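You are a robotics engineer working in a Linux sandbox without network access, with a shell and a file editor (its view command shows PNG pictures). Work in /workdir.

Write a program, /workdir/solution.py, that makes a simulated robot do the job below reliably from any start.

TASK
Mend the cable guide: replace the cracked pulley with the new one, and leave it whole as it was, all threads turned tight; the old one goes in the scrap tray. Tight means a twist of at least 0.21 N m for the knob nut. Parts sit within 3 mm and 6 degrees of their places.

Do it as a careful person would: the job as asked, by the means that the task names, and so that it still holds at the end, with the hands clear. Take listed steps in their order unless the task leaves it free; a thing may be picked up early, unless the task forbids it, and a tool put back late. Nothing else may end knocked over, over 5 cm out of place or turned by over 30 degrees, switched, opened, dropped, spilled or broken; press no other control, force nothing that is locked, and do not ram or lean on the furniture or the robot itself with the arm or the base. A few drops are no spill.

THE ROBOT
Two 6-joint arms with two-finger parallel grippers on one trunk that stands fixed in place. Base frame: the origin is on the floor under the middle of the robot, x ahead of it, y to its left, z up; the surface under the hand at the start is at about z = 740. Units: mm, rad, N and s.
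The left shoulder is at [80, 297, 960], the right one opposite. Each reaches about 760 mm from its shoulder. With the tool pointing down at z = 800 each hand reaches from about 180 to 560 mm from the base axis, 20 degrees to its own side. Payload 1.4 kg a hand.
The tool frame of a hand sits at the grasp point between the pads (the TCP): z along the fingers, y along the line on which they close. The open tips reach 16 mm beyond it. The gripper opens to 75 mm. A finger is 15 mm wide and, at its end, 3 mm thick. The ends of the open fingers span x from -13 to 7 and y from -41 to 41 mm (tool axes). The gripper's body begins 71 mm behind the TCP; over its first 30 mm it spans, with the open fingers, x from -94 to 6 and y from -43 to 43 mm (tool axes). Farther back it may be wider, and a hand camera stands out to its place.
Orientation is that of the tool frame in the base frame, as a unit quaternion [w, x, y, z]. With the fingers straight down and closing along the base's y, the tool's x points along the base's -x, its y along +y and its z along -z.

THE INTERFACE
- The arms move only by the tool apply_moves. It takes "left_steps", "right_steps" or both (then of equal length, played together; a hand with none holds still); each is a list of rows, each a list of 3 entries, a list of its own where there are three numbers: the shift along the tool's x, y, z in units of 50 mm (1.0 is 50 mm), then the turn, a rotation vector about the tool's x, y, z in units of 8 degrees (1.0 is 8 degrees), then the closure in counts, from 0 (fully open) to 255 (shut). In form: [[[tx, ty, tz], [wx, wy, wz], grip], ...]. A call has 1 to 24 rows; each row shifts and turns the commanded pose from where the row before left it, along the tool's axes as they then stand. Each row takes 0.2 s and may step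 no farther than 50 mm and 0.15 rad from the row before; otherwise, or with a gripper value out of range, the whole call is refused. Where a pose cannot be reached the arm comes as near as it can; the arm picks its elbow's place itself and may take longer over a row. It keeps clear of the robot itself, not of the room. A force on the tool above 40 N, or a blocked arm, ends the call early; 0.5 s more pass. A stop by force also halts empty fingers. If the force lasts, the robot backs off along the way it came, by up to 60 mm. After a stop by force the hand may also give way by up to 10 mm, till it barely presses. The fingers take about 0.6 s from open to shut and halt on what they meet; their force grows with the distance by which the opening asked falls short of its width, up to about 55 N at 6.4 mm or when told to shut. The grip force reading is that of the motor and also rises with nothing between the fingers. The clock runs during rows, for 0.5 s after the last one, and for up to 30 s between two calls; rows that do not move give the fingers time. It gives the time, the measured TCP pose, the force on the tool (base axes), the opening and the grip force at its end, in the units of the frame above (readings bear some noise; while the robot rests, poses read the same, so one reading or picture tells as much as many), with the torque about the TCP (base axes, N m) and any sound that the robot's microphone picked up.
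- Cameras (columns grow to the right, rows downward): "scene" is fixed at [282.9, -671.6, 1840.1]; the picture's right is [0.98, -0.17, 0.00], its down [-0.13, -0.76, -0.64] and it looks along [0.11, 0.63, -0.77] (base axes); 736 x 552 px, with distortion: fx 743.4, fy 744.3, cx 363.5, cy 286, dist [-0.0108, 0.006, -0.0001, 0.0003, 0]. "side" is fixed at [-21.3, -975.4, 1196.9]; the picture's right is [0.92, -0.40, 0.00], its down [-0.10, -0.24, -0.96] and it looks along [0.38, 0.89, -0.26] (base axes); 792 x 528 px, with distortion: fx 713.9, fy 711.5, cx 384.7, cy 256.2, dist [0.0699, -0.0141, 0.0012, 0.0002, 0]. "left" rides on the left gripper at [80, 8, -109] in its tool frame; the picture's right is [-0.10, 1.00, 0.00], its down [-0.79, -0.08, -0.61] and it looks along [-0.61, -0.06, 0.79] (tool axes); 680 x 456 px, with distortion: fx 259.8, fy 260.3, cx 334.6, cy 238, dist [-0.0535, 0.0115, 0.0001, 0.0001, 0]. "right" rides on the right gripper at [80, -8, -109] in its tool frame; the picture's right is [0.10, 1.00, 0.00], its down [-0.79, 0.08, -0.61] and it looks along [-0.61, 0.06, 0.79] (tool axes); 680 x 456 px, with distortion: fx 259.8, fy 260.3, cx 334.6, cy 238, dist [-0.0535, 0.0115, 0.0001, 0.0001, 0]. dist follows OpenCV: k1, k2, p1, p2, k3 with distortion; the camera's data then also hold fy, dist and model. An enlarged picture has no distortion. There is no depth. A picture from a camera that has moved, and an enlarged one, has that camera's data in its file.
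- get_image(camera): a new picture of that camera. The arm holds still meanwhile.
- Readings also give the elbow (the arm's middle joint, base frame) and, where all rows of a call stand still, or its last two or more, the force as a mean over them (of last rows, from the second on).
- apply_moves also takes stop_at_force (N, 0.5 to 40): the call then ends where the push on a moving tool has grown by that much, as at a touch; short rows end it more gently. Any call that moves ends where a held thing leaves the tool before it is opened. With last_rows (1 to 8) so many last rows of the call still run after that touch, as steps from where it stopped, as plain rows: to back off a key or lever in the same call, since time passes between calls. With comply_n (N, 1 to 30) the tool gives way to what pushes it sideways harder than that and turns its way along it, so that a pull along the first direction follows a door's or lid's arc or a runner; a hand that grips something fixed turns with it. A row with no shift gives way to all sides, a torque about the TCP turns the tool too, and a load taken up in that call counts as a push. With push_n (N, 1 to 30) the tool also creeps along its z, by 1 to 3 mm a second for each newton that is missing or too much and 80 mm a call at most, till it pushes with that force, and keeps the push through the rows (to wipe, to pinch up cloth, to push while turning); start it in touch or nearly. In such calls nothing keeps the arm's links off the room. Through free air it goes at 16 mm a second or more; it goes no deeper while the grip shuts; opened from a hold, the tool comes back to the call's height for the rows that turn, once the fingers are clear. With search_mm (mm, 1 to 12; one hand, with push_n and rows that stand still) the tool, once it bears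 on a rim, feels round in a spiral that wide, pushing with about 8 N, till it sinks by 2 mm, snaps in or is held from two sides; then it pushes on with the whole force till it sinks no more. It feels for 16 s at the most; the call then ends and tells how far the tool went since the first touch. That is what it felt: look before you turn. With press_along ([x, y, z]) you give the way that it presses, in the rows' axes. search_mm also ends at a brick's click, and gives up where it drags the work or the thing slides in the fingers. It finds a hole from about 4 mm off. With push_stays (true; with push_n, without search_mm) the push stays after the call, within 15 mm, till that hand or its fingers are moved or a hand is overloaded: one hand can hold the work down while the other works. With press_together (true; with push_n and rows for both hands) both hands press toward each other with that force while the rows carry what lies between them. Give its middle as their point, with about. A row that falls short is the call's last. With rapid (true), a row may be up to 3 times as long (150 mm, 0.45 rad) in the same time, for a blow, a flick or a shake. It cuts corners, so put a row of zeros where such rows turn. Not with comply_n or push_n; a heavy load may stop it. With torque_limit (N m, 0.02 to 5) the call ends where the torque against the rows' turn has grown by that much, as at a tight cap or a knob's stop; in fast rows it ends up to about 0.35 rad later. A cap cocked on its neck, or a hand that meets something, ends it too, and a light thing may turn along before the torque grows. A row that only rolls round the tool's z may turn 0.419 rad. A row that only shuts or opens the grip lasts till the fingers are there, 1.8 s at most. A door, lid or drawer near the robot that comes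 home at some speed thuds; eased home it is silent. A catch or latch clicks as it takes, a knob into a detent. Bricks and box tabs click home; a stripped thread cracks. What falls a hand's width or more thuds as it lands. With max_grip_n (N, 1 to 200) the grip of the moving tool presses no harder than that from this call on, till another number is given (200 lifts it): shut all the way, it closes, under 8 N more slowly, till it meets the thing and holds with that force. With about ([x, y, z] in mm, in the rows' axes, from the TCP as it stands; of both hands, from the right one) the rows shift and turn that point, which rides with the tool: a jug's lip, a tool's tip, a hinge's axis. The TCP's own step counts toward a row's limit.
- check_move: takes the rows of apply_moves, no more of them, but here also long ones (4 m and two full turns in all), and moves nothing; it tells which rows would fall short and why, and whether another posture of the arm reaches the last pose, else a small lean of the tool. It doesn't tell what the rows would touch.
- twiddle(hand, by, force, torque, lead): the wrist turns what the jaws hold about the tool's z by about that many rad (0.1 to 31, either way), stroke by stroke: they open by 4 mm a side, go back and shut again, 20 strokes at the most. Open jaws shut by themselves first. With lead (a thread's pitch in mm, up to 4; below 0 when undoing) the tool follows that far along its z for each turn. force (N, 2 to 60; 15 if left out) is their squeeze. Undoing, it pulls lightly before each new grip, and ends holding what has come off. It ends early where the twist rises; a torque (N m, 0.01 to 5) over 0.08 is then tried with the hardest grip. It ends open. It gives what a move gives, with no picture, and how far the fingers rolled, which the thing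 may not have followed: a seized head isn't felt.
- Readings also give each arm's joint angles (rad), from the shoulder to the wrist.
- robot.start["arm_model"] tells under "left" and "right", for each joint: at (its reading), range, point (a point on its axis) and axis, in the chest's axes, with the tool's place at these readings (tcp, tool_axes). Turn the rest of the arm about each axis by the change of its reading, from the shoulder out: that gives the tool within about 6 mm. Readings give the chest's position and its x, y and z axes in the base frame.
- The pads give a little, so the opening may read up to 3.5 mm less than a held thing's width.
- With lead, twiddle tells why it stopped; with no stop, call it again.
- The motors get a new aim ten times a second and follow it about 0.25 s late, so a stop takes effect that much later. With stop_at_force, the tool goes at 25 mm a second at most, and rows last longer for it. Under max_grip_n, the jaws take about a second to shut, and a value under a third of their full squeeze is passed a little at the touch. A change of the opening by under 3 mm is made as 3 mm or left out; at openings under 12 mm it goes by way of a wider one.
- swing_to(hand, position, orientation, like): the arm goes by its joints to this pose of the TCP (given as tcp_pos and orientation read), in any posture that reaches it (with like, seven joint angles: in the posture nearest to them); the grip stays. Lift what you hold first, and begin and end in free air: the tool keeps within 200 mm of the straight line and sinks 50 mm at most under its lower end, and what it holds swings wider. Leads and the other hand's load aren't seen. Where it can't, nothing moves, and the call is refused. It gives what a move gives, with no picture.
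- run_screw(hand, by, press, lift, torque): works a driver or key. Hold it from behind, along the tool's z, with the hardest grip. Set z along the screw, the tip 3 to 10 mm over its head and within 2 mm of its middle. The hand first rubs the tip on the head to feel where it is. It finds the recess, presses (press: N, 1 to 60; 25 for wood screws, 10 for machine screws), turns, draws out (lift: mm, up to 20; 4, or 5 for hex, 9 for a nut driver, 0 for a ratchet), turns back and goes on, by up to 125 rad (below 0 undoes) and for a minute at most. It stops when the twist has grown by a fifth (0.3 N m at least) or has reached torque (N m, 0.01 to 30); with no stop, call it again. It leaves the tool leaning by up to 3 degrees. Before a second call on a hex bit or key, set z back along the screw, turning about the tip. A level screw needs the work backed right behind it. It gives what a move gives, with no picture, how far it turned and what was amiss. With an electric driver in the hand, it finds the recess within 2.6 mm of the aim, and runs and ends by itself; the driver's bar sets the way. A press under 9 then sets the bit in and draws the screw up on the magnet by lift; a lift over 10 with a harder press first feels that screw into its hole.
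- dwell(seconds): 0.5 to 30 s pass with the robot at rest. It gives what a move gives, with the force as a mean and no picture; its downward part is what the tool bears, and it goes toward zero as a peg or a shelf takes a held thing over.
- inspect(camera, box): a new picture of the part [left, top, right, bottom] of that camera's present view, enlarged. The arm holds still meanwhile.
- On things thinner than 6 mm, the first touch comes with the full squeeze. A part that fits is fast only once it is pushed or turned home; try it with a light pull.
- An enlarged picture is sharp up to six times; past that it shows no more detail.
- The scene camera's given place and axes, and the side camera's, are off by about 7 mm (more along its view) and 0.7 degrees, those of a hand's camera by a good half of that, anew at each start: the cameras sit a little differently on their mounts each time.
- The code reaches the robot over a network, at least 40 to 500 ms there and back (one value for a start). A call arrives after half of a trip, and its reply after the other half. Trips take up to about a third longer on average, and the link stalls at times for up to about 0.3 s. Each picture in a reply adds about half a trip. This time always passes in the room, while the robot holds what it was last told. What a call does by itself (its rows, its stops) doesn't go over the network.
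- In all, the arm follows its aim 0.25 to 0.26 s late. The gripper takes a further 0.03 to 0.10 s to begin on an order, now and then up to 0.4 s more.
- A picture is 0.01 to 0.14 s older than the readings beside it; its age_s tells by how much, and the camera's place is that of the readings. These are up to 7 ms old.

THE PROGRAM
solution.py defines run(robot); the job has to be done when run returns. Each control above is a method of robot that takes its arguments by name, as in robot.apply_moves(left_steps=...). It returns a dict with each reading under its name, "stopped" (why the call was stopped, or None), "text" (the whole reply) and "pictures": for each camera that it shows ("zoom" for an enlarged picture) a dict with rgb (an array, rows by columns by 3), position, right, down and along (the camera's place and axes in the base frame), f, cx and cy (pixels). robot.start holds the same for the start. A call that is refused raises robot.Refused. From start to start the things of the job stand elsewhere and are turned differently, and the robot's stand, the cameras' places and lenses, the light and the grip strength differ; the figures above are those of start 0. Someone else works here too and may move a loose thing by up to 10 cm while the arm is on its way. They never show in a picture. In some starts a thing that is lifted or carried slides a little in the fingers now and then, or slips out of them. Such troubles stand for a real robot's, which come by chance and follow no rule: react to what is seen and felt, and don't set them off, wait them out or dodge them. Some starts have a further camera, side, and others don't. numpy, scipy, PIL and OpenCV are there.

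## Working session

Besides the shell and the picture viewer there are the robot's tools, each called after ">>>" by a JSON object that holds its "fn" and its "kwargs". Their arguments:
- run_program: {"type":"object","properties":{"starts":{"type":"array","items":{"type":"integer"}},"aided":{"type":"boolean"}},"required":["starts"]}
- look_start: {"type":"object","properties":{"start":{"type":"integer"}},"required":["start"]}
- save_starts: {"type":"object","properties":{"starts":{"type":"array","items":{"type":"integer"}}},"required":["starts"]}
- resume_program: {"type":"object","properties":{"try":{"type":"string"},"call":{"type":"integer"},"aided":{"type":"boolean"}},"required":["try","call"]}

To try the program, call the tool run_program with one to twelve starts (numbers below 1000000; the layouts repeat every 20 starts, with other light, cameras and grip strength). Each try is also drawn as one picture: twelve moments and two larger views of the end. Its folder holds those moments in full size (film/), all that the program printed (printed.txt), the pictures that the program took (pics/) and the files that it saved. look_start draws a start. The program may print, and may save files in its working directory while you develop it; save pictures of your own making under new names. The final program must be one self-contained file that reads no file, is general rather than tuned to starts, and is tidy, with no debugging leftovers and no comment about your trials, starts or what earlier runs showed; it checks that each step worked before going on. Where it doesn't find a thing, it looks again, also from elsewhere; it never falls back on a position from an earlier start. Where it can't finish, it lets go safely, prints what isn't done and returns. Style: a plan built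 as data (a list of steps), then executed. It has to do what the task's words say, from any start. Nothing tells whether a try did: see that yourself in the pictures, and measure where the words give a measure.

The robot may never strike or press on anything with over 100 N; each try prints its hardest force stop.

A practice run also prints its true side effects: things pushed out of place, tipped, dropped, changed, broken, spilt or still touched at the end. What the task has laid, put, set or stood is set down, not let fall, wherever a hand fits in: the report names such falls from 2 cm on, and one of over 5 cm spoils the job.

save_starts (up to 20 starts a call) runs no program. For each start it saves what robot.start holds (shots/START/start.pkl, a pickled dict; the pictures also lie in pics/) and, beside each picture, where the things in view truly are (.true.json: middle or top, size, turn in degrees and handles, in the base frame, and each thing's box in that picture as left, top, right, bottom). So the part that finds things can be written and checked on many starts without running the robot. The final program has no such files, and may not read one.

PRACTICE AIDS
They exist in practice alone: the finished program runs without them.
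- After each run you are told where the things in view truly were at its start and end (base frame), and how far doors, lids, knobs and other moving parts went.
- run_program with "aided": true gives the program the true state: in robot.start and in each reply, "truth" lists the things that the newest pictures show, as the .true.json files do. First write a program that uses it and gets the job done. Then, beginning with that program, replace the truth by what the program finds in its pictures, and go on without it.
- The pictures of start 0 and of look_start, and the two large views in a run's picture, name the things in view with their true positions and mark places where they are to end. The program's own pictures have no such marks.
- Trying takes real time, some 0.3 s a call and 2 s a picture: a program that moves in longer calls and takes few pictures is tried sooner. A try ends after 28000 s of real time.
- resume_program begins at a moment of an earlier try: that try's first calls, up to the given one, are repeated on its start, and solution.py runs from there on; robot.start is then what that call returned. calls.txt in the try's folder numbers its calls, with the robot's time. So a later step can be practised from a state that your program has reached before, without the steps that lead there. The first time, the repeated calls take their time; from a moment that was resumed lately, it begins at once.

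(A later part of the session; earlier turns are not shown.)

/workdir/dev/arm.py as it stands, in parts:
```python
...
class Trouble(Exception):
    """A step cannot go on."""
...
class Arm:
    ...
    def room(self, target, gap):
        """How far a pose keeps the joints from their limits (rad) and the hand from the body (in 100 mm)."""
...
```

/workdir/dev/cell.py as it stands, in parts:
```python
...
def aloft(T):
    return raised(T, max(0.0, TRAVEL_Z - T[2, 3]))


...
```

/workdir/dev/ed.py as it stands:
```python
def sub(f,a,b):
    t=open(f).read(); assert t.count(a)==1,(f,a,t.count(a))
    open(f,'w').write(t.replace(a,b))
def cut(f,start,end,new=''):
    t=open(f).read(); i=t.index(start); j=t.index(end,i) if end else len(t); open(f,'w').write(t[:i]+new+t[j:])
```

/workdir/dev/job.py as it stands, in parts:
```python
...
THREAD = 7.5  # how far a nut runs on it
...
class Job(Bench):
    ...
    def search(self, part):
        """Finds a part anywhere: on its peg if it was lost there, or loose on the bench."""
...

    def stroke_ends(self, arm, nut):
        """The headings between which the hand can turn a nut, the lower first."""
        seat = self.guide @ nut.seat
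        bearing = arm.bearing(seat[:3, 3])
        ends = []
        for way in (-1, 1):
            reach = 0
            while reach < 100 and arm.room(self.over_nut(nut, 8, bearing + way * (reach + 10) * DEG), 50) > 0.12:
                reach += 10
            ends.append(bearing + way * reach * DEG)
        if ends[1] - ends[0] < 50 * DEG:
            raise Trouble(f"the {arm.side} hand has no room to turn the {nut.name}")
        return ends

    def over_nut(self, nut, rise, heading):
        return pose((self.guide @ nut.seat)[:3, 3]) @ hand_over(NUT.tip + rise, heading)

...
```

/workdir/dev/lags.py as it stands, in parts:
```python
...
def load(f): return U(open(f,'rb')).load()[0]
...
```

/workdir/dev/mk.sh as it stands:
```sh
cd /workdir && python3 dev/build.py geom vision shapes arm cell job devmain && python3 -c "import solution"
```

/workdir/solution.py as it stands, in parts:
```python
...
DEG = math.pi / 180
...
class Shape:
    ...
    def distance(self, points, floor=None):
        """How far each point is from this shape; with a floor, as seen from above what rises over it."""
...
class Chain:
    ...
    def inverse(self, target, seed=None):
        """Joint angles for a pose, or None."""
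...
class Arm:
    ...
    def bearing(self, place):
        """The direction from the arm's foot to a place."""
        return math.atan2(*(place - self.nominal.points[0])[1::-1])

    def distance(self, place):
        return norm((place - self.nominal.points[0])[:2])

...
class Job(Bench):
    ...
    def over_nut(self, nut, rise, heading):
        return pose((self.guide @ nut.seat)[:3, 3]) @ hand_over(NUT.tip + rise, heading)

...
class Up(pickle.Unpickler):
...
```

>>> {"fn": "run_program", "kwargs": {"starts": [20,21,24,25,26,27,29,32,34,35,37,39], "aided": true}}

```text
start 20: the program ran to its end; ended at 1453 s after 707 calls; force stops 0; side effects: none; picture: runs/025_start20/film.png
truly, at the start (base frame, mm): new pulley middle [546.0, 449.0, 762.0], turned 58.0 degrees; bronze collar middle [482.0, 115.0, 786.0], turned -90.0 degrees; cover bar middle [482.0, 115.0, 795.0], turned -90.0 degrees; knob nut middle [482.0, 171.0, 807.0], turned -90.0 degrees; knob nut middle [482.0, 59.0, 807.0], turned -90.0 degrees; cracked pulley middle [482.0, 115.0, 772.0], turned -90.0 degrees; guide scrap top [522.0, -165.0, 757.0], turned -90.0 degrees; guide parts board middle [452.0, 115.0, 751.0], turned -90.0 degrees; guide frame middle [482.0, 115.0, 785.0], turned -90.0 degrees; scrap tray middle [522.0, -165.0, 768.0], turned -90.0 degrees; guide leaflet middle [691.0, 115.0, 873.0], turned -90.0 degrees
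truly, at the end (base frame, mm): new pulley middle [482.0, 115.0, 772.0], turned -24.0 degrees; bronze collar middle [482.0, 115.0, 786.0], turned -92.0 degrees; cover bar middle [483.0, 115.0, 795.0], turned -91.0 degrees; knob nut middle [483.0, 171.0, 807.0], turned 49.0 degrees; knob nut middle [482.0, 59.0, 807.0], turned 45.0 degrees; cracked pulley middle [517.0, -165.0, 766.0], turned -97.0 degrees; guide scrap top [522.0, -165.0, 757.0], turned -90.0 degrees; scrap tray middle [522.0, -165.0, 768.0], turned -90.0 degrees; guide parts board middle [452.0, 115.0, 751.0], turned -90.0 degrees; guide frame middle [482.0, 115.0, 785.0], turned -91.0 degrees
scrap cracked pulley: stopped in row 10 (left hand): the held thing left the tool; the commanded pose is now the measured one
wall 3107

start 21: the program ran to its end; ended at 1247 s after 656 calls; force stops 0; side effects: none; picture: runs/025_start21/film.png
truly, at the start (base frame, mm): new pulley middle [294.0, 207.0, 762.0], turned -54.0 degrees; cover bar middle [332.0, -85.0, 795.0], turned -90.0 degrees; knob nut middle [332.0, -29.0, 807.0], turned -90.0 degrees; knob nut middle [332.0, -141.0, 807.0], turned -90.0 degrees; cracked pulley middle [332.0, -85.0, 772.0], turned -90.0 degrees; guide scrap top [372.0, -365.0, 757.0], turned -90.0 degrees; scrap tray middle [372.0, -365.0, 768.0], turned -90.0 degrees; guide frame middle [332.0, -85.0, 785.0], turned -90.0 degrees; guide parts board middle [302.0, -85.0, 751.0], turned -90.0 degrees; guide leaflet middle [541.0, -85.0, 873.0], turned -90.0 degrees
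truly, at the end (base frame, mm): new pulley middle [332.0, -85.0, 772.0], turned -105.0 degrees; cover bar middle [333.0, -86.0, 795.0], turned -90.0 degrees; knob nut middle [333.0, -29.0, 807.0], turned -99.0 degrees; knob nut middle [331.0, -141.0, 807.0], turned 39.0 degrees; cracked pulley middle [369.0, -366.0, 766.0], turned -159.0 degrees; guide scrap top [372.0, -365.0, 757.0], turned -90.0 degrees; scrap tray middle [372.0, -365.0, 768.0], turned -90.0 degrees; guide frame middle [332.0, -85.0, 785.0], turned -91.0 degrees; guide parts board middle [302.0, -85.0, 751.0], turned -90.0 degrees; guide leaflet middle [541.0, -85.0, 873.0], turned -90.0 degrees
wall 2730

start 24: the program ran to its end; ended at 1306 s after 651 calls; force stops 0; side effects: none; picture: runs/025_start24/film.png
truly, at the start (base frame, mm): new pulley middle [461.0, 334.0, 762.0], turned 151.0 degrees; cover bar middle [382.0, 65.0, 795.0], turned -90.0 degrees; knob nut middle [382.0, 121.0, 807.0], turned -90.0 degrees; knob nut middle [382.0, 9.0, 807.0], turned -90.0 degrees; cracked pulley middle [382.0, 65.0, 772.0], turned -90.0 degrees; guide scrap top [422.0, -215.0, 757.0], turned -90.0 degrees; scrap tray middle [422.0, -215.0, 768.0], turned -90.0 degrees; guide frame middle [382.0, 65.0, 785.0], turned -90.0 degrees; guide parts board middle [352.0, 65.0, 751.0], turned -90.0 degrees; guide leaflet middle [595.0, 49.0, 873.0], turned -91.0 degrees
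truly, at the end (base frame, mm): new pulley middle [382.0, 66.0, 772.0], turned 90.0 degrees; cover bar middle [382.0, 66.0, 795.0], turned -90.0 degrees; knob nut middle [383.0, 121.0, 807.0], turned 37.0 degrees; knob nut middle [381.0, 9.0, 807.0], turned 38.0 degrees; cracked pulley middle [418.0, -215.0, 766.0], turned -139.0 degrees; guide scrap top [422.0, -215.0, 757.0], turned -90.0 degrees; scrap tray middle [422.0, -215.0, 768.0], turned -90.0 degrees; guide frame middle [382.0, 65.0, 785.0], turned -91.0 degrees; guide parts board middle [352.0, 65.0, 751.0], turned -90.0 degrees
wall 2918

start 25: the program ran to its end; ended at 1348 s after 621 calls; force stops 0; side effects: none; picture: runs/025_start25/film.png
truly, at the start (base frame, mm): new pulley middle [479.0, 297.0, 762.0], turned -179.0 degrees; cover bar middle [382.0, 15.0, 795.0], turned -90.0 degrees; knob nut middle [382.0, 71.0, 807.0], turned -90.0 degrees; knob nut middle [382.0, -41.0, 807.0], turned -90.0 degrees; cracked pulley middle [382.0, 15.0, 772.0], turned -90.0 degrees; guide scrap top [422.0, -265.0, 757.0], turned -90.0 degrees; guide frame middle [382.0, 15.0, 785.0], turned -90.0 degrees; guide parts board middle [352.0, 15.0, 751.0], turned -90.0 degrees; scrap tray middle [422.0, -265.0, 768.0], turned -90.0 degrees; guide leaflet middle [594.0, -2.0, 873.0], turned -90.0 degrees
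truly, at the end (base frame, mm): new pulley middle [382.0, 15.0, 772.0], turned 120.0 degrees; cover bar middle [383.0, 15.0, 795.0], turned -91.0 degrees; knob nut middle [383.0, 71.0, 807.0], turned 53.0 degrees; knob nut middle [381.0, -41.0, 807.0], turned 41.0 degrees; cracked pulley middle [418.0, -264.0, 766.0], turned -149.0 degrees; guide scrap top [422.0, -264.0, 757.0], turned -90.0 degrees; scrap tray middle [422.0, -264.0, 768.0], turned -90.0 degrees; guide parts board middle [352.0, 15.0, 751.0], turned -90.0 degrees; guide frame middle [382.0, 15.0, 785.0], turned -91.0 degrees
wall 2833

start 26: the program ran to its end; ended at 1405 s after 695 calls; force stops 0; side effects: none; picture: runs/025_start26/film.png
truly, at the start (base frame, mm): new pulley middle [494.0, 302.0, 762.0], turned -81.0 degrees; cover bar middle [432.0, -35.0, 795.0], turned -90.0 degrees; knob nut middle [432.0, 21.0, 807.0], turned -90.0 degrees; knob nut middle [432.0, -91.0, 807.0], turned -90.0 degrees; cracked pulley middle [432.0, -35.0, 772.0], turned -90.0 degrees; guide scrap top [472.0, -315.0, 757.0], turned -90.0 degrees; guide parts board middle [402.0, -35.0, 751.0], turned -90.0 degrees; guide frame middle [432.0, -35.0, 785.0], turned -90.0 degrees; scrap tray middle [472.0, -315.0, 768.0], turned -90.0 degrees; guide leaflet middle [641.0, -35.0, 873.0], turned -90.0 degrees
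truly, at the end (base frame, mm): new pulley middle [432.0, -34.0, 772.0], turned -111.0 degrees; cover bar middle [433.0, -35.0, 795.0], turned -91.0 degrees; knob nut middle [433.0, 21.0, 807.0], turned 47.0 degrees; knob nut middle [432.0, -91.0, 807.0], turned 41.0 degrees; cracked pulley middle [470.0, -312.0, 766.0], turned -157.0 degrees; guide scrap top [473.0, -310.0, 757.0], turned -90.0 degrees; scrap tray middle [473.0, -310.0, 768.0], turned -90.0 degrees; guide parts board middle [402.0, -35.0, 751.0], turned -90.0 degrees; guide frame middle [432.0, -35.0, 785.0], turned -91.0 degrees
mount right nut: the right nut is not where it was
wall 2947

start 27: the program ran to its end; ended at 1411 s after 658 calls; force stops 0; side effects: none; picture: runs/025_start27/film.png
truly, at the start (base frame, mm): new pulley middle [287.0, 364.0, 762.0], turned 12.0 degrees; cover bar middle [332.0, 65.0, 795.0], turned -90.0 degrees; knob nut middle [332.0, 121.0, 807.0], turned -90.0 degrees; knob nut middle [332.0, 9.0, 807.0], turned -90.0 degrees; cracked pulley middle [332.0, 65.0, 772.0], turned -90.0 degrees; guide scrap top [372.0, -215.0, 757.0], turned -90.0 degrees; guide frame middle [332.0, 65.0, 785.0], turned -90.0 degrees; guide parts board middle [302.0, 65.0, 751.0], turned -90.0 degrees; guide leaflet middle [541.0, 65.0, 873.0], turned -90.0 degrees; scrap tray middle [372.0, -215.0, 768.0], turned -90.0 degrees
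truly, at the end (base frame, mm): new pulley middle [332.0, 65.0, 772.0], turned -108.0 degrees; cover bar middle [333.0, 65.0, 795.0], turned -90.0 degrees; knob nut middle [333.0, 121.0, 807.0], turned 56.0 degrees; knob nut middle [332.0, 9.0, 807.0], turned 30.0 degrees; cracked pulley middle [366.0, -217.0, 766.0], turned -129.0 degrees; guide scrap top [372.0, -215.0, 757.0], turned -90.0 degrees; scrap tray middle [372.0, -215.0, 768.0], turned -90.0 degrees; guide frame middle [332.0, 65.0, 785.0], turned -91.0 degrees; guide parts board middle [302.0, 65.0, 751.0], turned -90.0 degrees; guide leaflet middle [541.0, 65.0, 873.0], turned -90.0 degrees
wall 3165

start 29: the program ran to its end; ended at 1250 s after 642 calls; force stops 0; side effects: none; picture: runs/025_start29/film.png
truly, at the start (base frame, mm): new pulley middle [352.0, 393.0, 749.0], turned -33.0 degrees; cover bar middle [332.0, 15.0, 795.0], turned -90.0 degrees; knob nut middle [332.0, 71.0, 807.0], turned -90.0 degrees; knob nut middle [332.0, -41.0, 807.0], turned -90.0 degrees; cracked pulley middle [332.0, 15.0, 772.0], turned -90.0 degrees; guide scrap top [372.0, -265.0, 757.0], turned -90.0 degrees; guide frame middle [332.0, 15.0, 785.0], turned -90.0 degrees; guide parts board middle [302.0, 15.0, 751.0], turned -90.0 degrees; scrap tray middle [372.0, -265.0, 768.0], turned -90.0 degrees; guide leaflet middle [543.0, 24.0, 873.0], turned -90.0 degrees
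truly, at the end (base frame, mm): new pulley middle [332.0, 15.0, 772.0], turned -164.0 degrees; cover bar middle [332.0, 15.0, 795.0], turned -90.0 degrees; knob nut middle [333.0, 71.0, 807.0], turned 51.0 degrees; knob nut middle [332.0, -41.0, 807.0], turned 40.0 degrees; cracked pulley middle [369.0, -269.0, 766.0], turned -149.0 degrees; guide scrap top [372.0, -271.0, 757.0], turned -90.0 degrees; scrap tray middle [372.0, -271.0, 768.0], turned -90.0 degrees; guide frame middle [332.0, 15.0, 785.0], turned -91.0 degrees; guide parts board middle [302.0, 15.0, 751.0], turned -90.0 degrees
wall 2517

start 32: the program ran to its end; ended at 1210 s after 634 calls; force stops 0; side effects: none; picture: runs/025_start32/film.png
truly, at the start (base frame, mm): new pulley middle [449.0, 488.0, 756.0], turned 91.0 degrees; cover bar middle [432.0, 115.0, 795.0], turned -90.0 degrees; knob nut middle [432.0, 171.0, 807.0], turned -90.0 degrees; knob nut middle [432.0, 59.0, 807.0], turned -90.0 degrees; cracked pulley middle [432.0, 115.0, 772.0], turned -90.0 degrees; guide scrap top [472.0, -165.0, 757.0], turned -90.0 degrees; guide frame middle [432.0, 115.0, 785.0], turned -90.0 degrees; guide parts board middle [402.0, 115.0, 751.0], turned -90.0 degrees; scrap tray middle [472.0, -165.0, 768.0], turned -90.0 degrees; guide leaflet middle [641.0, 115.0, 873.0], turned -90.0 degrees
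truly, at the end (base frame, mm): new pulley middle [432.0, 115.0, 772.0], turned -60.0 degrees; cover bar middle [432.0, 115.0, 795.0], turned -90.0 degrees; knob nut middle [433.0, 171.0, 807.0], turned 49.0 degrees; knob nut middle [432.0, 59.0, 807.0], turned 45.0 degrees; cracked pulley middle [472.0, -166.0, 766.0], turned -111.0 degrees; guide scrap top [472.0, -165.0, 757.0], turned -90.0 degrees; scrap tray middle [472.0, -165.0, 768.0], turned -90.0 degrees; guide parts board middle [402.0, 115.0, 751.0], turned -90.0 degrees; guide frame middle [432.0, 115.0, 785.0], turned -91.0 degrees
wall 2459

start 34: the program ran to its end; ended at 1263 s after 669 calls; force stops 0; side effects: none; picture: runs/025_start34/film.png
truly, at the start (base frame, mm): new pulley middle [435.0, 277.0, 758.0], turned 11.0 degrees; cover bar middle [382.0, -85.0, 795.0], turned -90.0 degrees; knob nut middle [382.0, -29.0, 807.0], turned -90.0 degrees; knob nut middle [382.0, -141.0, 807.0], turned -90.0 degrees; cracked pulley middle [382.0, -85.0, 772.0], turned -90.0 degrees; guide scrap top [422.0, -365.0, 757.0], turned -90.0 degrees; guide frame middle [382.0, -85.0, 785.0], turned -90.0 degrees; guide parts board middle [352.0, -85.0, 751.0], turned -90.0 degrees; scrap tray middle [422.0, -365.0, 768.0], turned -90.0 degrees; guide leaflet middle [591.0, -85.0, 873.0], turned -90.0 degrees
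truly, at the end (base frame, mm): new pulley middle [382.0, -84.0, 772.0], turned 11.0 degrees; cover bar middle [382.0, -85.0, 795.0], turned -91.0 degrees; knob nut middle [383.0, -29.0, 807.0], turned 24.0 degrees; knob nut middle [381.0, -141.0, 807.0], turned 31.0 degrees; cracked pulley middle [418.0, -366.0, 766.0], turned -160.0 degrees; guide scrap top [422.0, -365.0, 757.0], turned -90.0 degrees; scrap tray middle [422.0, -365.0, 768.0], turned -90.0 degrees; guide parts board middle [352.0, -85.0, 751.0], turned -90.0 degrees; guide frame middle [382.0, -85.0, 785.0], turned -91.0 degrees
wall 2775

start 35: the program ran to its end; ended at 93 s after 54 calls; force stops 0; side effects: none; picture: runs/025_start35/film.png
truly, at the start (base frame, mm): new pulley middle [570.0, 256.0, 762.0], turned 66.0 degrees; cover bar middle [482.0, -35.0, 795.0], turned -90.0 degrees; knob nut middle [482.0, 21.0, 807.0], turned -90.0 degrees; knob nut middle [482.0, -91.0, 807.0], turned -90.0 degrees; cracked pulley middle [482.0, -35.0, 772.0], turned -90.0 degrees; guide scrap top [522.0, -315.0, 757.0], turned -90.0 degrees; guide parts board middle [452.0, -35.0, 751.0], turned -90.0 degrees; guide frame middle [482.0, -35.0, 785.0], turned -90.0 degrees; scrap tray middle [522.0, -315.0, 768.0], turned -90.0 degrees; guide leaflet middle [691.0, -35.0, 873.0], turned -90.0 degrees
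truly, at the end (base frame, mm): new pulley middle [570.0, 256.0, 762.0], turned 66.0 degrees; cover bar middle [482.0, -35.0, 795.0], turned -90.0 degrees; knob nut middle [482.0, 21.0, 807.0], turned -90.0 degrees; knob nut middle [482.0, -91.0, 807.0], turned -90.0 degrees; cracked pulley middle [482.0, -35.0, 772.0], turned -90.0 degrees; guide scrap top [522.0, -315.0, 757.0], turned -90.0 degrees; scrap tray middle [522.0, -315.0, 768.0], turned -90.0 degrees
unscrew left nut: the left arm cannot reach [487.  37. 860.]
unscrew left nut: the left arm cannot reach [487.  37. 860.]
unscrew left nut: the left arm cannot reach [487.  37. 860.]
unscrew left nut: the left arm cannot reach [487.  37. 860.]
unscrew left nut: the left arm cannot reach [487.  37. 860.]
unscrew left nut: the left arm cannot reach [487.  37. 860.]
FAILED ('unscrew', 'left nut')
wall 156

start 37: the program ran to its end; ended at 1406 s after 679 calls; force stops 0; side effects: none; picture: runs/025_start37/film.png
truly, at the start (base frame, mm): new pulley middle [364.0, 351.0, 762.0], turned -17.0 degrees; cover bar middle [332.0, 15.0, 795.0], turned -90.0 degrees; knob nut middle [332.0, 71.0, 807.0], turned -90.0 degrees; knob nut middle [332.0, -41.0, 807.0], turned -90.0 degrees; cracked pulley middle [332.0, 15.0, 772.0], turned -90.0 degrees; guide scrap top [372.0, -265.0, 757.0], turned -90.0 degrees; guide frame middle [332.0, 15.0, 785.0], turned -90.0 degrees; guide parts board middle [302.0, 15.0, 751.0], turned -90.0 degrees; guide leaflet middle [546.0, -10.0, 873.0], turned -90.0 degrees; scrap tray middle [372.0, -265.0, 768.0], turned -90.0 degrees
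truly, at the end (base frame, mm): new pulley middle [332.0, 16.0, 772.0], turned -129.0 degrees; cover bar middle [333.0, 15.0, 795.0], turned -91.0 degrees; knob nut middle [333.0, 71.0, 807.0], turned 38.0 degrees; knob nut middle [331.0, -41.0, 807.0], turned -124.0 degrees; cracked pulley middle [370.0, -265.0, 766.0], turned -149.0 degrees; guide scrap top [372.0, -265.0, 757.0], turned -90.0 degrees; scrap tray middle [372.0, -265.0, 768.0], turned -90.0 degrees; guide frame middle [332.0, 15.0, 785.0], turned -91.0 degrees; guide parts board middle [302.0, 15.0, 751.0], turned -90.0 degrees
wall 3075

start 39: the program ran to its end; ended at 1316 s after 671 calls; force stops 0; side effects: none; picture: runs/025_start39/film.png
truly, at the start (base frame, mm): new pulley middle [524.0, 329.0, 762.0], turned 174.0 degrees; cover bar middle [432.0, 65.0, 795.0], turned -90.0 degrees; knob nut middle [432.0, 121.0, 807.0], turned -90.0 degrees; knob nut middle [432.0, 9.0, 807.0], turned -90.0 degrees; cracked pulley middle [432.0, 65.0, 772.0], turned -90.0 degrees; guide scrap top [472.0, -215.0, 757.0], turned -90.0 degrees; guide frame middle [432.0, 65.0, 785.0], turned -90.0 degrees; guide parts board middle [402.0, 65.0, 751.0], turned -90.0 degrees; scrap tray middle [472.0, -215.0, 768.0], turned -90.0 degrees; guide leaflet middle [648.0, 66.0, 873.0], turned -91.0 degrees
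truly, at the end (base frame, mm): new pulley middle [432.0, 66.0, 772.0], turned 114.0 degrees; cover bar middle [433.0, 65.0, 795.0], turned -90.0 degrees; knob nut middle [433.0, 121.0, 807.0], turned 51.0 degrees; knob nut middle [432.0, 9.0, 807.0], turned 51.0 degrees; cracked pulley middle [468.0, -216.0, 766.0], turned -129.0 degrees; guide scrap top [472.0, -215.0, 757.0], turned -90.0 degrees; scrap tray middle [472.0, -215.0, 768.0], turned -90.0 degrees; guide parts board middle [402.0, 65.0, 751.0], turned -90.0 degrees; guide frame middle [432.0, 65.0, 785.0], turned -91.0 degrees
wall 2933
```

```bash
cd /workdir; cat runs/025_start35/log.txt | cut -c1-170 | head -50
```

```text
   0    0 STEP 0 find_guide wall 0
   0    0   guide [array([  0.94,  67.04, -28.73,   0.  ]), array([  0.88,  55.55, -42.14,   0.  ]), array([  0.62,  51.72, -40.23,   0.  ])]
   1    4   (tray) [522.0, -315.0, 768.0] -90.0
   3    0   fingers 0.92 120 [-0.96  0.34  0.85  0.01  0.01 -0.  ]
   4    0   look 0.87 371 [ 4.6  8.9 -2.5] [-3.   1.6  0. ] [1.  1.  0.7]
   6    0   look 0.83 373 [ 0.5  3.7 -0.7] [ 0.5 -0.1  0.2] [0.6 0.5 0.5]
   8    0   look 0.80 305 [3.  2.3 0.8] [-0.1 -0.5 -0.2] [0.9 0.6 0.4]
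   8    0 STEP 1 find new pulley wall 32
  11    0   fingers 0.93 121 [ 1.72  1.79  1.59 -0.    0.    0.  ]
  12    0   look 0.83 328 [ 1.7 14.  -0.7] [-0.7 -0.2  0.9] [1.4 1.2 0.9]
  14    0   look 0.78 283 [-0.7  2.9 -1.4] [-0.3 -0.1 -0.1] [1.2 0.9 0.8]
  16    0   look 0.81 369 [-0.5  2.6  1. ] [ 0.2  0.1 -0.1] [0.6 0.5 0.6]
  18    0   look 0.81 356 [13.1  0.1  1.6] [ 0.3 -0.3  0.2] [1.2 0.6 1.4]
  19    0   sight new pulley [(0.87, array([581., 268.])), (0.44, array([573., 268.])), (0.41, array([568., 271.])), (0.38, array([579., 273.]))]
  21    0   locate new pulley 0.79 163 [581.7 269.1 755.3] tilt 0.3 like 0.83 (-0.11, 0.4)
  21    0 STEP 2 search_tray wall 84
  23    0   look 0.80 382 [-0.6 -0.5 -0.2] [ 0.2 -0.  -0.1] [1.  0.6 1.3]
  24    0   tray [[   0.31  -13.81 -136.35   -1.57]]
  27    0   look 0.86 279 [-8.2  5.3 -0.5] [ 1.6 -1.  -0.2] [1.2 0.6 2.4]
  28    0   tray [[ 0.93 24.16 10.36  0.  ]]
  28    0 STEP 3 unscrew left nut wall 108
  30   63   TROUBLE the left arm cannot reach [487.  37. 860.]
  34   68   TROUBLE the left arm cannot reach [487.  37. 860.]
  38   73   TROUBLE the left arm cannot reach [487.  37. 860.]
  42   78   TROUBLE the left arm cannot reach [487.  37. 860.]
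  46   83   TROUBLE the left arm cannot reach [487.  37. 860.]
  50   88   TROUBLE the left arm cannot reach [487.  37. 860.]
  50   88 GIVE UP
  54   93 END
```

```bash
cd /workdir; awk '/STEP 13/{f=1} /STEP 15/{f=0} f' runs/025_start21/log.txt | grep -E "twist|stroke|gauge|down|pushed" | cut -c1-150 | sed -E 's/ F .*//' | tail -42; echo; awk '/STEP 16/{f=1} f' runs/025_start21/log.txt | grep -E "twist|stroke|gauge" | cut -c1-150| sed -E 's/ F .*//' | tail -22
```

```text
 436    0   pushed [0.3 0.3 7.2] [4.4 4.6 0.7]
 437  802   down [ 0.   0.6 -0.1] [-1.  -0.3  4.5]
 441    0   gauge left nut 0.75 112 [-0.1 -0.1  7.2] tilt 0.6 yaw -8
 445    0   gauge left nut 0.70 112 [-0.  -0.2  7.1] tilt 0.5 yaw -8
 450  824   stroke 0 rise 7.1 28.1 [ 0.12 -0.01 -0.17] [332.0, -30.0, 814.0] 79.0 0
 454  836   stroke 1 rise 6.4 28.3 [ 0.01 -0.03 -0.11] [332.0, -30.0, 813.0] -124.0 0
 458  848   stroke 2 rise 5.7 28.8 [ 0.07 -0.01 -0.14] [332.0, -30.0, 813.0] 34.0 0
 462    0   gauge left nut 0.72 112 [-0.1 -0.1  5.3] tilt 0.1 yaw 34
 465  862   stroke 3 rise 5.3 28.3 [ 0.08 -0.04 -0.12] [332.0, -29.0, 812.0] -166.0 0
 469  874   stroke 4 rise 4.6 28.1 [ 0.16 -0.06 -0.12] [332.0, -30.0, 811.0] -9.0 0
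 476  891   stroke 5 rise 3.9 28.6 [-0.03 -0.06 -0.1 ] [332.0, -30.0, 811.0] 150.0 0
 481    0   gauge left nut 0.70 112 [ 0.1 -0.2  3.5] tilt 1.0 yaw -66
 485  908   stroke 6 rise 3.5 28.6 [-0.01 -0.06 -0.12] [332.0, -30.0, 810.0] -51.0 0
 492  925   stroke 7 rise 2.8 28.1 [ 0.13 -0.03 -0.15] [331.0, -29.0, 809.0] 108.0 0
 498  940   stroke 8 rise 2.1 28.3 [ 0.    0.06 -0.12] [331.0, -30.0, 808.0] -95.0 0
 503    0   gauge left nut 0.68 112 [-0.1 -0.1  1.4] tilt 0.3 yaw -23
 507  958   stroke 9 rise 1.4 28.6 [ 0.03  0.02 -0.13] [331.0, -30.0, 808.0] 63.0 0
 512    0   gauge left nut 0.66 112 [-0.2 -0.2  0.5] tilt 0.6 yaw -9
 515  971   twist 142 0.01 28.3 [ 7.2  9.7 -0.8] [331.0, -30.0, 808.0] 60.0 0
 516  973   twist 128 -0.16 28.3 [ 8.3  9.1 -0.6] [331.0, -30.0, 808.0] 44.0 0
 517  975   twist 114 0.06 28.3 [ 4.3  4.3 -2.8] [331.0, -30.0, 808.0] 31.0 0
 518  977   twist 100 -0.02 28.3 [ 7.   9.  -1.5] [331.0, -30.0, 808.0] 16.0 0
 519  979   twist 86 -0.04 28.3 [ 8.4  8.8 -2. ] [331.0, -30.0, 808.0] 3.0 0
 520  981   twist 72 -0.03 28.3 [ 6.8  8.6 -2.1] [331.0, -30.0, 807.0] -11.0 0
 521  983   twist 58 -0.03 28.3 [ 7.   9.7 -1.1] [331.0, -30.0, 807.0] -25.0 0
 522  985   twist 44 0.00 28.3 [ 6.9  8.5 -2.7] [331.0, -30.0, 807.0] -39.0 0
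 523  987   twist 30 0.04 28.1 [0.7 3.4 0.1] [331.0, -30.0, 807.0] -53.0 0
 524  989   twist 16 0.02 28.3 [-2.5  0.3 -2.5] [331.0, -30.0, 807.0] -67.0 0
 525  991   twist 2 0.02 28.3 [-6.8 -5.4  0.1] [331.0, -30.0, 807.0] -80.0 0
 526  993   twist -12 0.30 28.3 [-5.8 -2.8  1.5] [331.0, -30.0, 807.0] -93.0 0
 527  994   twist -16 0.39 28.1 [-5.  -5.6  0.2] [331.0, -30.0, 807.0] -96.0 0
 528  996   twist -20 0.60 28.1 [-6.8 -6.3  1.8] [332.0, -30.0, 807.0] -99.0 0
 528  996   stroke 10 rise 0.5 28.1 [-0.2   0.07  0.57] [332.0, -30.0, 807.0] -99.0 0
 532    0   gauge left nut 0.78 91 [-0.1  0.1  0.1] tilt 0.2 yaw -27

 617    0   gauge right nut 0.71 112 [-0.2 -0.4  1.5] tilt 0.4 yaw -32
 620 1181   stroke 8 rise 1.5 28.6 [ 0.   -0.07 -0.08] [331.0, -142.0, 808.0] 55.0 0
 625    0   gauge right nut 0.67 112 [-0.  -0.4  1.4] tilt 0.6 yaw -17
 628 1198   stroke 9 rise 1.4 28.1 [ 0.06 -0.01 -0.13] [332.0, -141.0, 808.0] -145.0 0
 633    0   gauge right nut 0.69 113 [ 0.1 -0.4  0.7] tilt 0.7 yaw -1
 637 1212   twist 128 0.10 28.1 [3.3 2.3 0.6] [332.0, -141.0, 808.0] -149.0 0
 638 1214   twist 114 -0.12 28.1 [ 9.7  5.6 -1.9] [332.0, -141.0, 808.0] -164.0 0
 639 1216   twist 100 0.04 28.1 [ 5.7  4.8 -2.5] [331.0, -142.0, 808.0] -178.0 0
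 640 1218   twist 86 0.03 28.1 [ 7.6  4.9 -3.3] [331.0, -142.0, 808.0] 168.0 0
 641 1220   twist 72 0.04 28.1 [ 4.1  3.  -3.2] [331.0, -142.0, 808.0] 154.0 0
 642 1222   twist 58 0.00 28.1 [ 6.9  4.7 -2.3] [331.0, -142.0, 808.0] 140.0 0
 643 1224   twist 44 -0.04 28.1 [ 7.   5.9 -2.1] [331.0, -142.0, 807.0] 126.0 0
 644 1226   twist 30 0.04 28.1 [ 7.5  4.3 -2.7] [331.0, -142.0, 807.0] 112.0 0
 645 1228   twist 16 0.02 28.1 [ 0.5  2.2 -0.9] [331.0, -142.0, 807.0] 98.0 0
 646 1230   twist 2 0.01 28.1 [-2.3 -0.4  0.3] [331.0, -142.0, 807.0] 84.0 0
 647 1232   twist -12 -0.07 28.1 [-9.4 -6.5  0.5] [332.0, -141.0, 807.0] 70.0 0
 648 1234   twist -26 0.21 28.1 [-3.9 -2.4 -2.9] [331.0, -141.0, 807.0] 57.0 0
 649 1236   twist -39 0.37 28.1 [-6.  -5.2  0.3] [332.0, -141.0, 807.0] 46.0 0
 650 1237   twist -43 0.49 28.1 [-5.5 -6.3  0. ] [331.0, -141.0, 807.0] 43.0 0
 651 1239   twist -47 0.59 28.1 [-7.4 -5.   0.3] [331.0, -141.0, 807.0] 39.0 0
 651 1239   stroke 10 rise 0.7 28.1 [ 0.23 -0.22  0.67] [331.0, -141.0, 807.0] 39.0 0
 655    0   gauge right nut 0.83 93 [-0.4  0.   0.2] tilt 0.2 yaw -33
```

```bash
cd /workdir; cat > dev/t16.py <<'EOF'
import re,glob,sys
for d in sorted(glob.glob('runs/%s_start*'%sys.argv[1])):
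    t=open(d+'/log.txt').read()
    for a,b in ((3,4),(5,6),(14,15),(16,17)):
        m=re.search(r'STEP %d .*?STEP %d '%(a,b),t,re.S)
        if not m: continue
        s=m.group(0)
        if a<10:
            L=re.findall(r'(stroke \d+|pull) .*?\] .*?\[[\d.]+, [-\d.]+, ([\d.]+)\] ([-\d.]+)',s)
            print(d[-7:],'off',' '.join('%s%s/%s'%('P' if k=='pull' else '',z[1:3],y[:-2]) for k,z,y in L))
        else:
            L=re.findall(r'stroke \d+ .*?\] .*?\[[\d.]+, [-\d.]+, ([\d.]+)\] ([-\d.]+)',s)
            T=re.findall(r'twist \S+ (\S+) .*?\] \[[\d.]+, [-\d.]+, ([\d.]+)\] ([-\d.]+)',s)
            print(d[-7:],'on ',' '.join('%s/%s'%(z[1:3],y[:-2]) for z,y in L),'|',' '.join('%s@%s'%(q,y[:-2]) for q,z,y in T[-7:]))
EOF
python3 dev/t16.py 025
```

```text
start20 off 08/112 09/-46 09/157 10/-2 11/-160 11/42 12/-114 13/89 14/-69 14/133 15/-24 15/177 P20/178
start20 off 08/113 09/-45 09/156 10/-3 11/-160 11/42 12/-119 13/84 14/-74 14/128 15/-30 15/172 P23/173
start20 on  14/-126 13/34 13/-165 12/-7 11/150 11/-49 10/107 09/-95 08/64 08/-134 07/49 | 0.04@108 0.04@94 -0.02@81 0.22@68 0.28@58 0.52@53 0.72@49
start20 on  14/-133 13/29 13/-174 12/-14 11/147 11/-55 10/104 09/-97 08/63 08/-138 07/45 | -0.14@77 0.04@65 0.27@53 0.26@50 0.39@50 0.45@48 0.58@45
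start21 off 08/111 09/-46 09/157 10/-2 11/-162 11/42 12/-117 13/85 14/-73 14/130 15/-27 15/173 16/14 P22/15
start21 off 08/112 09/-47 09/153 10/-3 11/-162 11/38 12/-119 13/84 14/-75 14/125 15/-32 15/170 P20/170
start21 on  14/79 13/-124 13/34 12/-166 11/-9 11/150 10/-51 09/108 08/-95 08/63 07/-99 | 0.00@-39 0.04@-53 0.02@-67 0.02@-80 0.30@-93 0.39@-96 0.60@-99
start21 on  14/-135 13/24 13/-176 12/-19 11/140 11/-61 10/97 09/-105 08/55 08/-145 07/39 | 0.02@98 0.01@84 -0.07@70 0.21@57 0.37@46 0.49@43 0.59@39
start24 off 08/112 09/-46 09/157 10/-3 11/-160 11/42 12/-117 13/84 14/-75 14/126 15/-34 15/167 P20/167
start24 off 08/112 09/-47 09/156 10/-2 11/-162 12/38 12/-120 13/81 14/-77 14/125 15/-33 16/169 P23/170
start24 on  14/-138 13/21 13/179 12/-24 11/134 11/-66 10/91 09/-111 08/49 08/-151 07/37 | -0.04@107 -0.01@93 0.04@79 0.12@65 0.20@53 0.47@40 0.62@37
start24 on  14/-138 13/18 13/175 12/-26 11/132 11/-70 10/89 09/-111 08/46 08/-155 07/38 | -0.00@88 0.02@74 -0.03@61 0.32@48 0.41@45 0.49@42 0.52@38
start25 off 08/113 09/-44 09/158 10/-1 11/-158 11/45 12/-111 13/88 14/-69 14/134 15/-23 15/178 P19/179
start25 off 08/113 09/-47 09/155 10/-2 11/-161 11/38 12/-119 13/82 14/-78 14/125 15/-33 15/167 P20/168
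start25 on  14/-123 13/35 13/-168 12/-7 11/150 11/-52 10/108 09/-93 08/64 08/-137 07/53 | -0.04@109 -0.06@95 0.03@82 0.10@69 0.31@58 0.40@55 0.54@53
start25 on  14/-137 13/21 13/-180 12/-20 11/136 11/-65 10/94 09/-109 08/48 08/-153 07/41 | -0.01@92 -0.04@79 -0.00@65 0.23@54 0.51@46 0.48@44 0.70@41
start26 off 08/111 09/-46 09/156 10/-3 11/-162 11/41 12/-120 13/80 14/-77 14/126 15/-32 15/170 P20/171
start26 off 08/112 09/-45 09/156 10/-3 11/-161 11/41 12/-119 13/83 14/-74 14/128 15/-31 16/171 P22/172
start26 on  14/-128 13/30 13/-171 12/-13 11/145 11/-56 10/105 09/-97 08/61 08/-137 07/47 | -0.02@106 -0.06@92 -0.02@79 0.11@66 0.35@53 0.43@50 0.74@47
start26 on  14/-139 13/22 13/178 12/-24 11/135 11/-67 10/89 09/-113 08/46 08/-155 07/41 | 0.03@101 0.04@87 0.06@73 0.11@60 0.31@48 0.42@44 0.50@41
start27 off 08/112 09/-46 09/156 10/-2 11/-160 11/42 12/-118 13/84 14/-73 14/129 15/-31 15/172 P22/173
start27 off 08/112 09/-47 09/156 10/-2 11/-161 11/42 12/-117 13/82 14/-77 14/125 15/-34 15/166 P20/166
start27 on  14/-123 13/35 13/-166 12/-5 11/153 11/-48 10/110 09/-90 08/68 08/-133 07/56 | -0.01@114 0.05@100 0.06@86 0.05@73 0.32@61 0.43@59 0.55@56
start27 on  14/-145 13/16 13/174 12/-26 11/132 11/-70 10/90 09/-110 08/48 08/-155 07/30 | 0.12@48 0.29@37 0.33@37 0.33@37 0.41@35 0.49@33 0.56@30
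start29 off 08/112 09/-45 09/157 10/-2 11/-161 11/42 12/-114 13/85 14/-72 14/131 15/-27 15/173 P21/173
start29 off 08/111 09/-48 09/154 10/-5 11/-165 11/36 12/-122 13/80 14/-79 14/123 16/-34 15/167 P20/167
start29 on  14/-128 13/30 13/-171 12/-12 11/145 11/-57 10/100 09/-101 08/56 08/-144 07/51 | -0.06@114 -0.04@100 -0.04@87 0.07@74 0.16@63 0.39@53 0.53@51
start29 on  14/-136 13/20 13/180 12/-19 11/137 11/-65 10/93 09/-106 08/51 08/-149 07/40 | 0.00@94 -0.05@80 -0.05@67 0.10@55 0.33@45 0.42@43 0.57@40
start32 off 08/112 09/-46 09/157 10/-1 11/-160 11/44 12/-115 13/87 14/-73 14/130 15/-29 15/174 P22/174
start32 off 08/112 09/-48 09/153 10/-4 11/-162 11/39 12/-120 13/85 14/-72 14/129 15/-29 15/174 P19/175
start32 on  14/-128 13/28 13/-173 12/-14 11/141 11/-60 10/100 09/-101 08/57 08/-143 07/49 | -0.09@115 -0.07@101 -0.04@88 0.05@74 0.17@62 0.38@51 0.66@49
start32 on  14/-127 13/33 13/-170 12/-11 11/149 11/-55 10/104 09/-95 08/64 08/-139 07/45 | 0.00@104 0.01@90 0.07@76 0.14@63 0.32@51 0.53@48 0.53@45
start34 off 08/112 09/-48 09/154 10/-2 11/-161 11/39 12/-118 13/82 14/-78 14/124 15/-36 15/164 P19/164
start34 off 08/111 09/-47 09/155 10/-5 11/-162 11/39 12/-121 13/80 14/-78 14/122 16/-37 15/165 P21/165
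start34 on  14/-144 13/13 13/170 12/-31 11/128 11/-74 10/86 09/-114 08/44 08/-158 07/24 | 0.01@86 -0.06@72 0.01@58 0.20@45 0.27@33 0.46@27 0.68@24
start34 on  14/-144 13/15 13/174 12/-28 11/130 11/-71 10/88 09/-115 08/44 08/-155 07/31 | 0.08@101 0.12@87 0.04@73 0.13@60 0.17@47 0.42@34 0.59@31
start37 off 08/111 09/-46 09/157 10/-1 11/-161 11/41 12/-117 13/80 14/-78 14/124 15/-37 16/164 P24/164
start37 off 08/112 09/-48 09/154 10/-7 11/-168 11/35 12/-124 13/77 14/-81 14/120 15/-40 16/161 15/1 P19/2
start37 on  14/-143 13/19 13/177 12/-23 11/137 11/-66 10/92 09/-108 08/51 08/-151 07/38 | -0.01@79 0.05@65 0.09@52 0.28@40 0.43@38 0.42@38 0.59@38
start37 on  14/61 13/-139 13/19 12/178 11/-20 11/136 10/-65 09/94 08/-107 08/51 07/-124 | 0.04@-106 0.28@-119 0.56@-123 0.46@-123 0.30@-123 0.44@-123 0.50@-124
start39 off 08/113 09/-46 09/154 10/-2 11/-160 11/42 12/-117 13/87 14/-71 14/129 15/-29 15/173 P20/173
start39 off 08/111 09/-45 09/158 10/0 11/-159 11/45 12/-114 13/88 14/-71 14/132 15/-25 15/177 P20/177
start39 on  14/-123 13/34 13/-169 12/-11 11/149 11/-54 10/103 09/-98 08/62 08/-141 07/51 | -0.02@103 0.00@89 0.03@75 0.25@63 0.40@55 0.49@52 0.57@51
start39 on  14/-128 13/29 13/-174 12/-14 11/144 11/-58 10/99 09/-101 08/56 08/-144 07/51 | 0.03@100 0.01@87 0.13@73 0.21@62 0.32@56 0.48@54 0.55@51
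```

```bash
cd /workdir; cat dev/lags.py; cat > dev/t17.py <<'EOF'
import sys,pickle; sys.path.insert(0,'/workdir')
import solution
from solution import *
class R: Refused=Exception
solution.PROXY=R()
for run in sys.argv[1:]:
    job,first,n=Up(open('/workdir/runs/%s.pkl'%run,'rb')).load()
    print(run,job.guide[:3,3].round(1))
    for name in('left nut','right nut'):
        nut=job.parts[name]
        for arm in job.arms:
            b=arm.bearing((job.guide@nut.seat)[:3,3])
            for rise in (0,8,25,40,55):
                o=[]
                for h in (-100,-50,0,50,100):
                    q=arm.model.inverse(job.over_nut(nut,rise,b+h*DEG)); o.append('  -  ' if q is None else '%.2f '%q[2])
                if (name[0]==arm.side[0]): print(name,arm.side,rise,*o, round(arm.distance((job.guide@nut.seat)[:3,3])))
EOF
python3 dev/t17.py 025_start35/state03 020_start15/state03 020_start15/state14
```

```text
import sys,glob; sys.path.insert(0,'/workdir')
import solution as S, numpy as np
class D: pass
S.PROXY=D()
import __main__
class U(S.Up):
    def find_class(s,m,n):
        try: return super().find_class(m,n)
        except Exception: return getattr(S,n)
def load(f): return U(open(f,'rb')).load()[0]
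if __name__=='__main__':
  for p in sys.argv[1:]:
    for f in sorted(glob.glob('/workdir/runs/'+p+'.pkl')):
        j=load(f); print(f[14:],*[(a.side[0],(a.lag_middle*1e3).round().astype(int).tolist(),(a.lag_half*1e3).round().astype(int).tolist()) for a in j.arms])
025_start35/state03 [483.7 -21.  753. ]
left nut left 0 0.69  0.76  0.78  0.75  0.68  501
left nut left 8 0.66  0.73  0.76  0.73  0.65  501
left nut left 25 0.58  0.67  0.69  0.65  0.56  501
left nut left 40   -   0.58  0.62  0.57    -   501
left nut left 55   -   0.46  0.51  0.44    -   501
right nut right 0 1.23  1.28  1.29  1.26  1.21  477
right nut right 8 1.21  1.26  1.28  1.25  1.19  477
right nut right 25 1.17  1.22  1.24  1.21  1.15  477
right nut right 40 1.13  1.19  1.20  1.17  1.11  477
right nut right 55 1.09  1.14  1.16  1.12  1.06  477
020_start15/state03 [485.6 -22.8 753. ]
left nut left 0 0.71  0.76  0.77  0.75  0.69  504
left nut left 8 0.68  0.73  0.75  0.72  0.65  504
left nut left 25 0.59  0.66  0.68  0.64  0.56  504
left nut left 40 0.48  0.57  0.59  0.55    -   504
left nut left 55   -   0.42  0.46  0.36    -   504
right nut right 0 1.24  1.28  1.29  1.26  1.22  478
right nut right 8 1.22  1.26  1.27  1.24  1.20  478
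right nut right 25 1.18  1.22  1.23  1.21  1.16  478
right nut right 40 1.14  1.18  1.19  1.17  1.12  478
right nut right 55 1.10  1.14  1.15  1.12  1.07  478
020_start15/state14 [485.6 -22.8 753. ]
left nut left 0 0.71  0.77  0.80  0.77  0.71  504
left nut left 8 0.68  0.75  0.77  0.75  0.68  504
left nut left 25 0.60  0.68  0.71  0.68  0.60  504
left nut left 40 0.51  0.61  0.64  0.61  0.51  504
left nut left 55   -   0.50  0.55  0.50    -   504
right nut right 0 1.23  1.27  1.28  1.27  1.23  478
right nut right 8 1.21  1.25  1.27  1.25  1.21  478
right nut right 25 1.17  1.22  1.23  1.22  1.17  478
right nut right 40 1.14  1.18  1.20  1.18  1.14  478
right nut right 55 1.09  1.14  1.16  1.14  1.09  478
```

```bash
cd /workdir/dev; cat > p4.py <<'EOF'
from ed import *
cut('job.py','    def stroke_ends(self, arm, nut):','    def over_nut(','''    def stroke_ends(self, arm, nut):
        """The headings between which the hand can turn a nut and lift it off, the lower first."""
        bearing = arm.bearing((self.guide @ nut.seat)[:3, 3])
        ends = [bearing, bearing]
        for end, way in enumerate((-1, 1)):
            for heading in bearing + way * np.arange(10, 101, 10) * DEG:
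                hand = self.over_nut(nut, THREAD, heading)
                if arm.room(hand, 50) < 0.12 or arm.room(aloft(hand), 50) < 0.02:
                    break
                ends[end] = heading
        if ends[1] - ends[0] < 35 * DEG:
            raise Trouble(f"the {arm.side} hand has no room to turn the {nut.name}")
        return ends

''')
EOF
python3 p4.py; sh mk.sh; cd ..; for s in 20 21 24 25 26 27 29 32 34 37 39; do echo -n "== $s"; grep -E "STEP 1[0-7]|dipped|down \[|pushed" runs/025_start$s/log.txt | awk '/STEP 10/{f=1} f' | grep -v "set down" | sed -E 's/^ *[0-9]+ +[0-9]+ +//; s/wall.*//; s/\[ *[-0-9.]+ +[-0-9.]+ +([-0-9.]+) *\].*/\1/; s/dipped /d/; s/pushed /P/; s/down /_/' | awk '/STEP/{printf " |"; next} {printf " %s",$0}'; echo; done
```

```text
== 20 | d1.2 P9.1 _-0.6 | d2.2 P7.8 _-0.5 | d2.1 P12.1 _1.2 | d3.6 P7. _-1.5 | | d2.9 P9.3 _0. | |
== 21 | d2.8 P7.9 _-0.6 | d3.7 P8.8 _-0.3 | d2. P6.9 _0.5 | d1.3 P7.2 _-0.1 | | d4.4 P7.4 _-0.6 | |
== 24 | d2.8 P6.9 _-0.2 | d1. d3.6 P6.5 _-0. | d1.8 P7.8 _0.1 | d2.3 P10.2 _0.1 | | d1.4 P8.7 _-0. | |
== 25 | d1.1 P9. _-0.3 | d0.9 d3.1 P8.5 _-0.2 | d3.1 P9. _0.3 | d2.4 P8.5 _-0.5 | | d1.8 P9.6 _-0.6 | |
== 26 | d0.7 d5. P8.6 _-1.3 | d0.8 d1.3 P8.4 _-1.2 | d1.2 P9. _0.6 | d0.8 d5.2 P10.7 _0.3 | | d2.2 P6.3 _-2.4 | |
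== 27 | d3. P8.3 _-0.2 | d0.6 d4.3 P8.7 _0. | d1.5 P8.4 _0.4 | d5.2 P8.5 _-0.3 | | d-0.3 d1.5 P6. _-1.9 | |
== 29 | d1. P6.5 _-0.5 | d4.5 P9.3 _0.1 | d1.2 P8.3 _0.7 | d4.4 P5.7 _-0.5 | | d4.7 P9.5 _-0.7 | |
== 32 | d0.5 d5.4 P10.2 _-0.7 | d4.6 P9.7 _0.1 | d4.9 P9.6 _0.8 | d3.1 P7.5 _-0.6 | | d-0.3 d3.1 P7.5 _-0.2 | |
== 34 | d2.6 P8. _-0.4 | d2.5 P5. _-1.3 | d1.8 P7.2 _1.2 | d-1.3 d0.9 P5.5 _-2.7 _0. | | d4.2 P5.9 _-0.5 | |
== 37 | d-0.9 d0.9 P7.3 _-1.9 | d1.6 P8.9 _0.2 | d1.6 P8.5 _0.7 | d2.5 P5.4 _-0.1 | | d1.5 P7.4 _-0.3 | |
== 39 | d0.7 d4.7 P6.6 _-0.4 | d1.1 P6.6 _-0.5 | d2.7 P9. _2. | d2.5 P6.5 _-0.8 | | d2.7 P10. _0.2 | |
```

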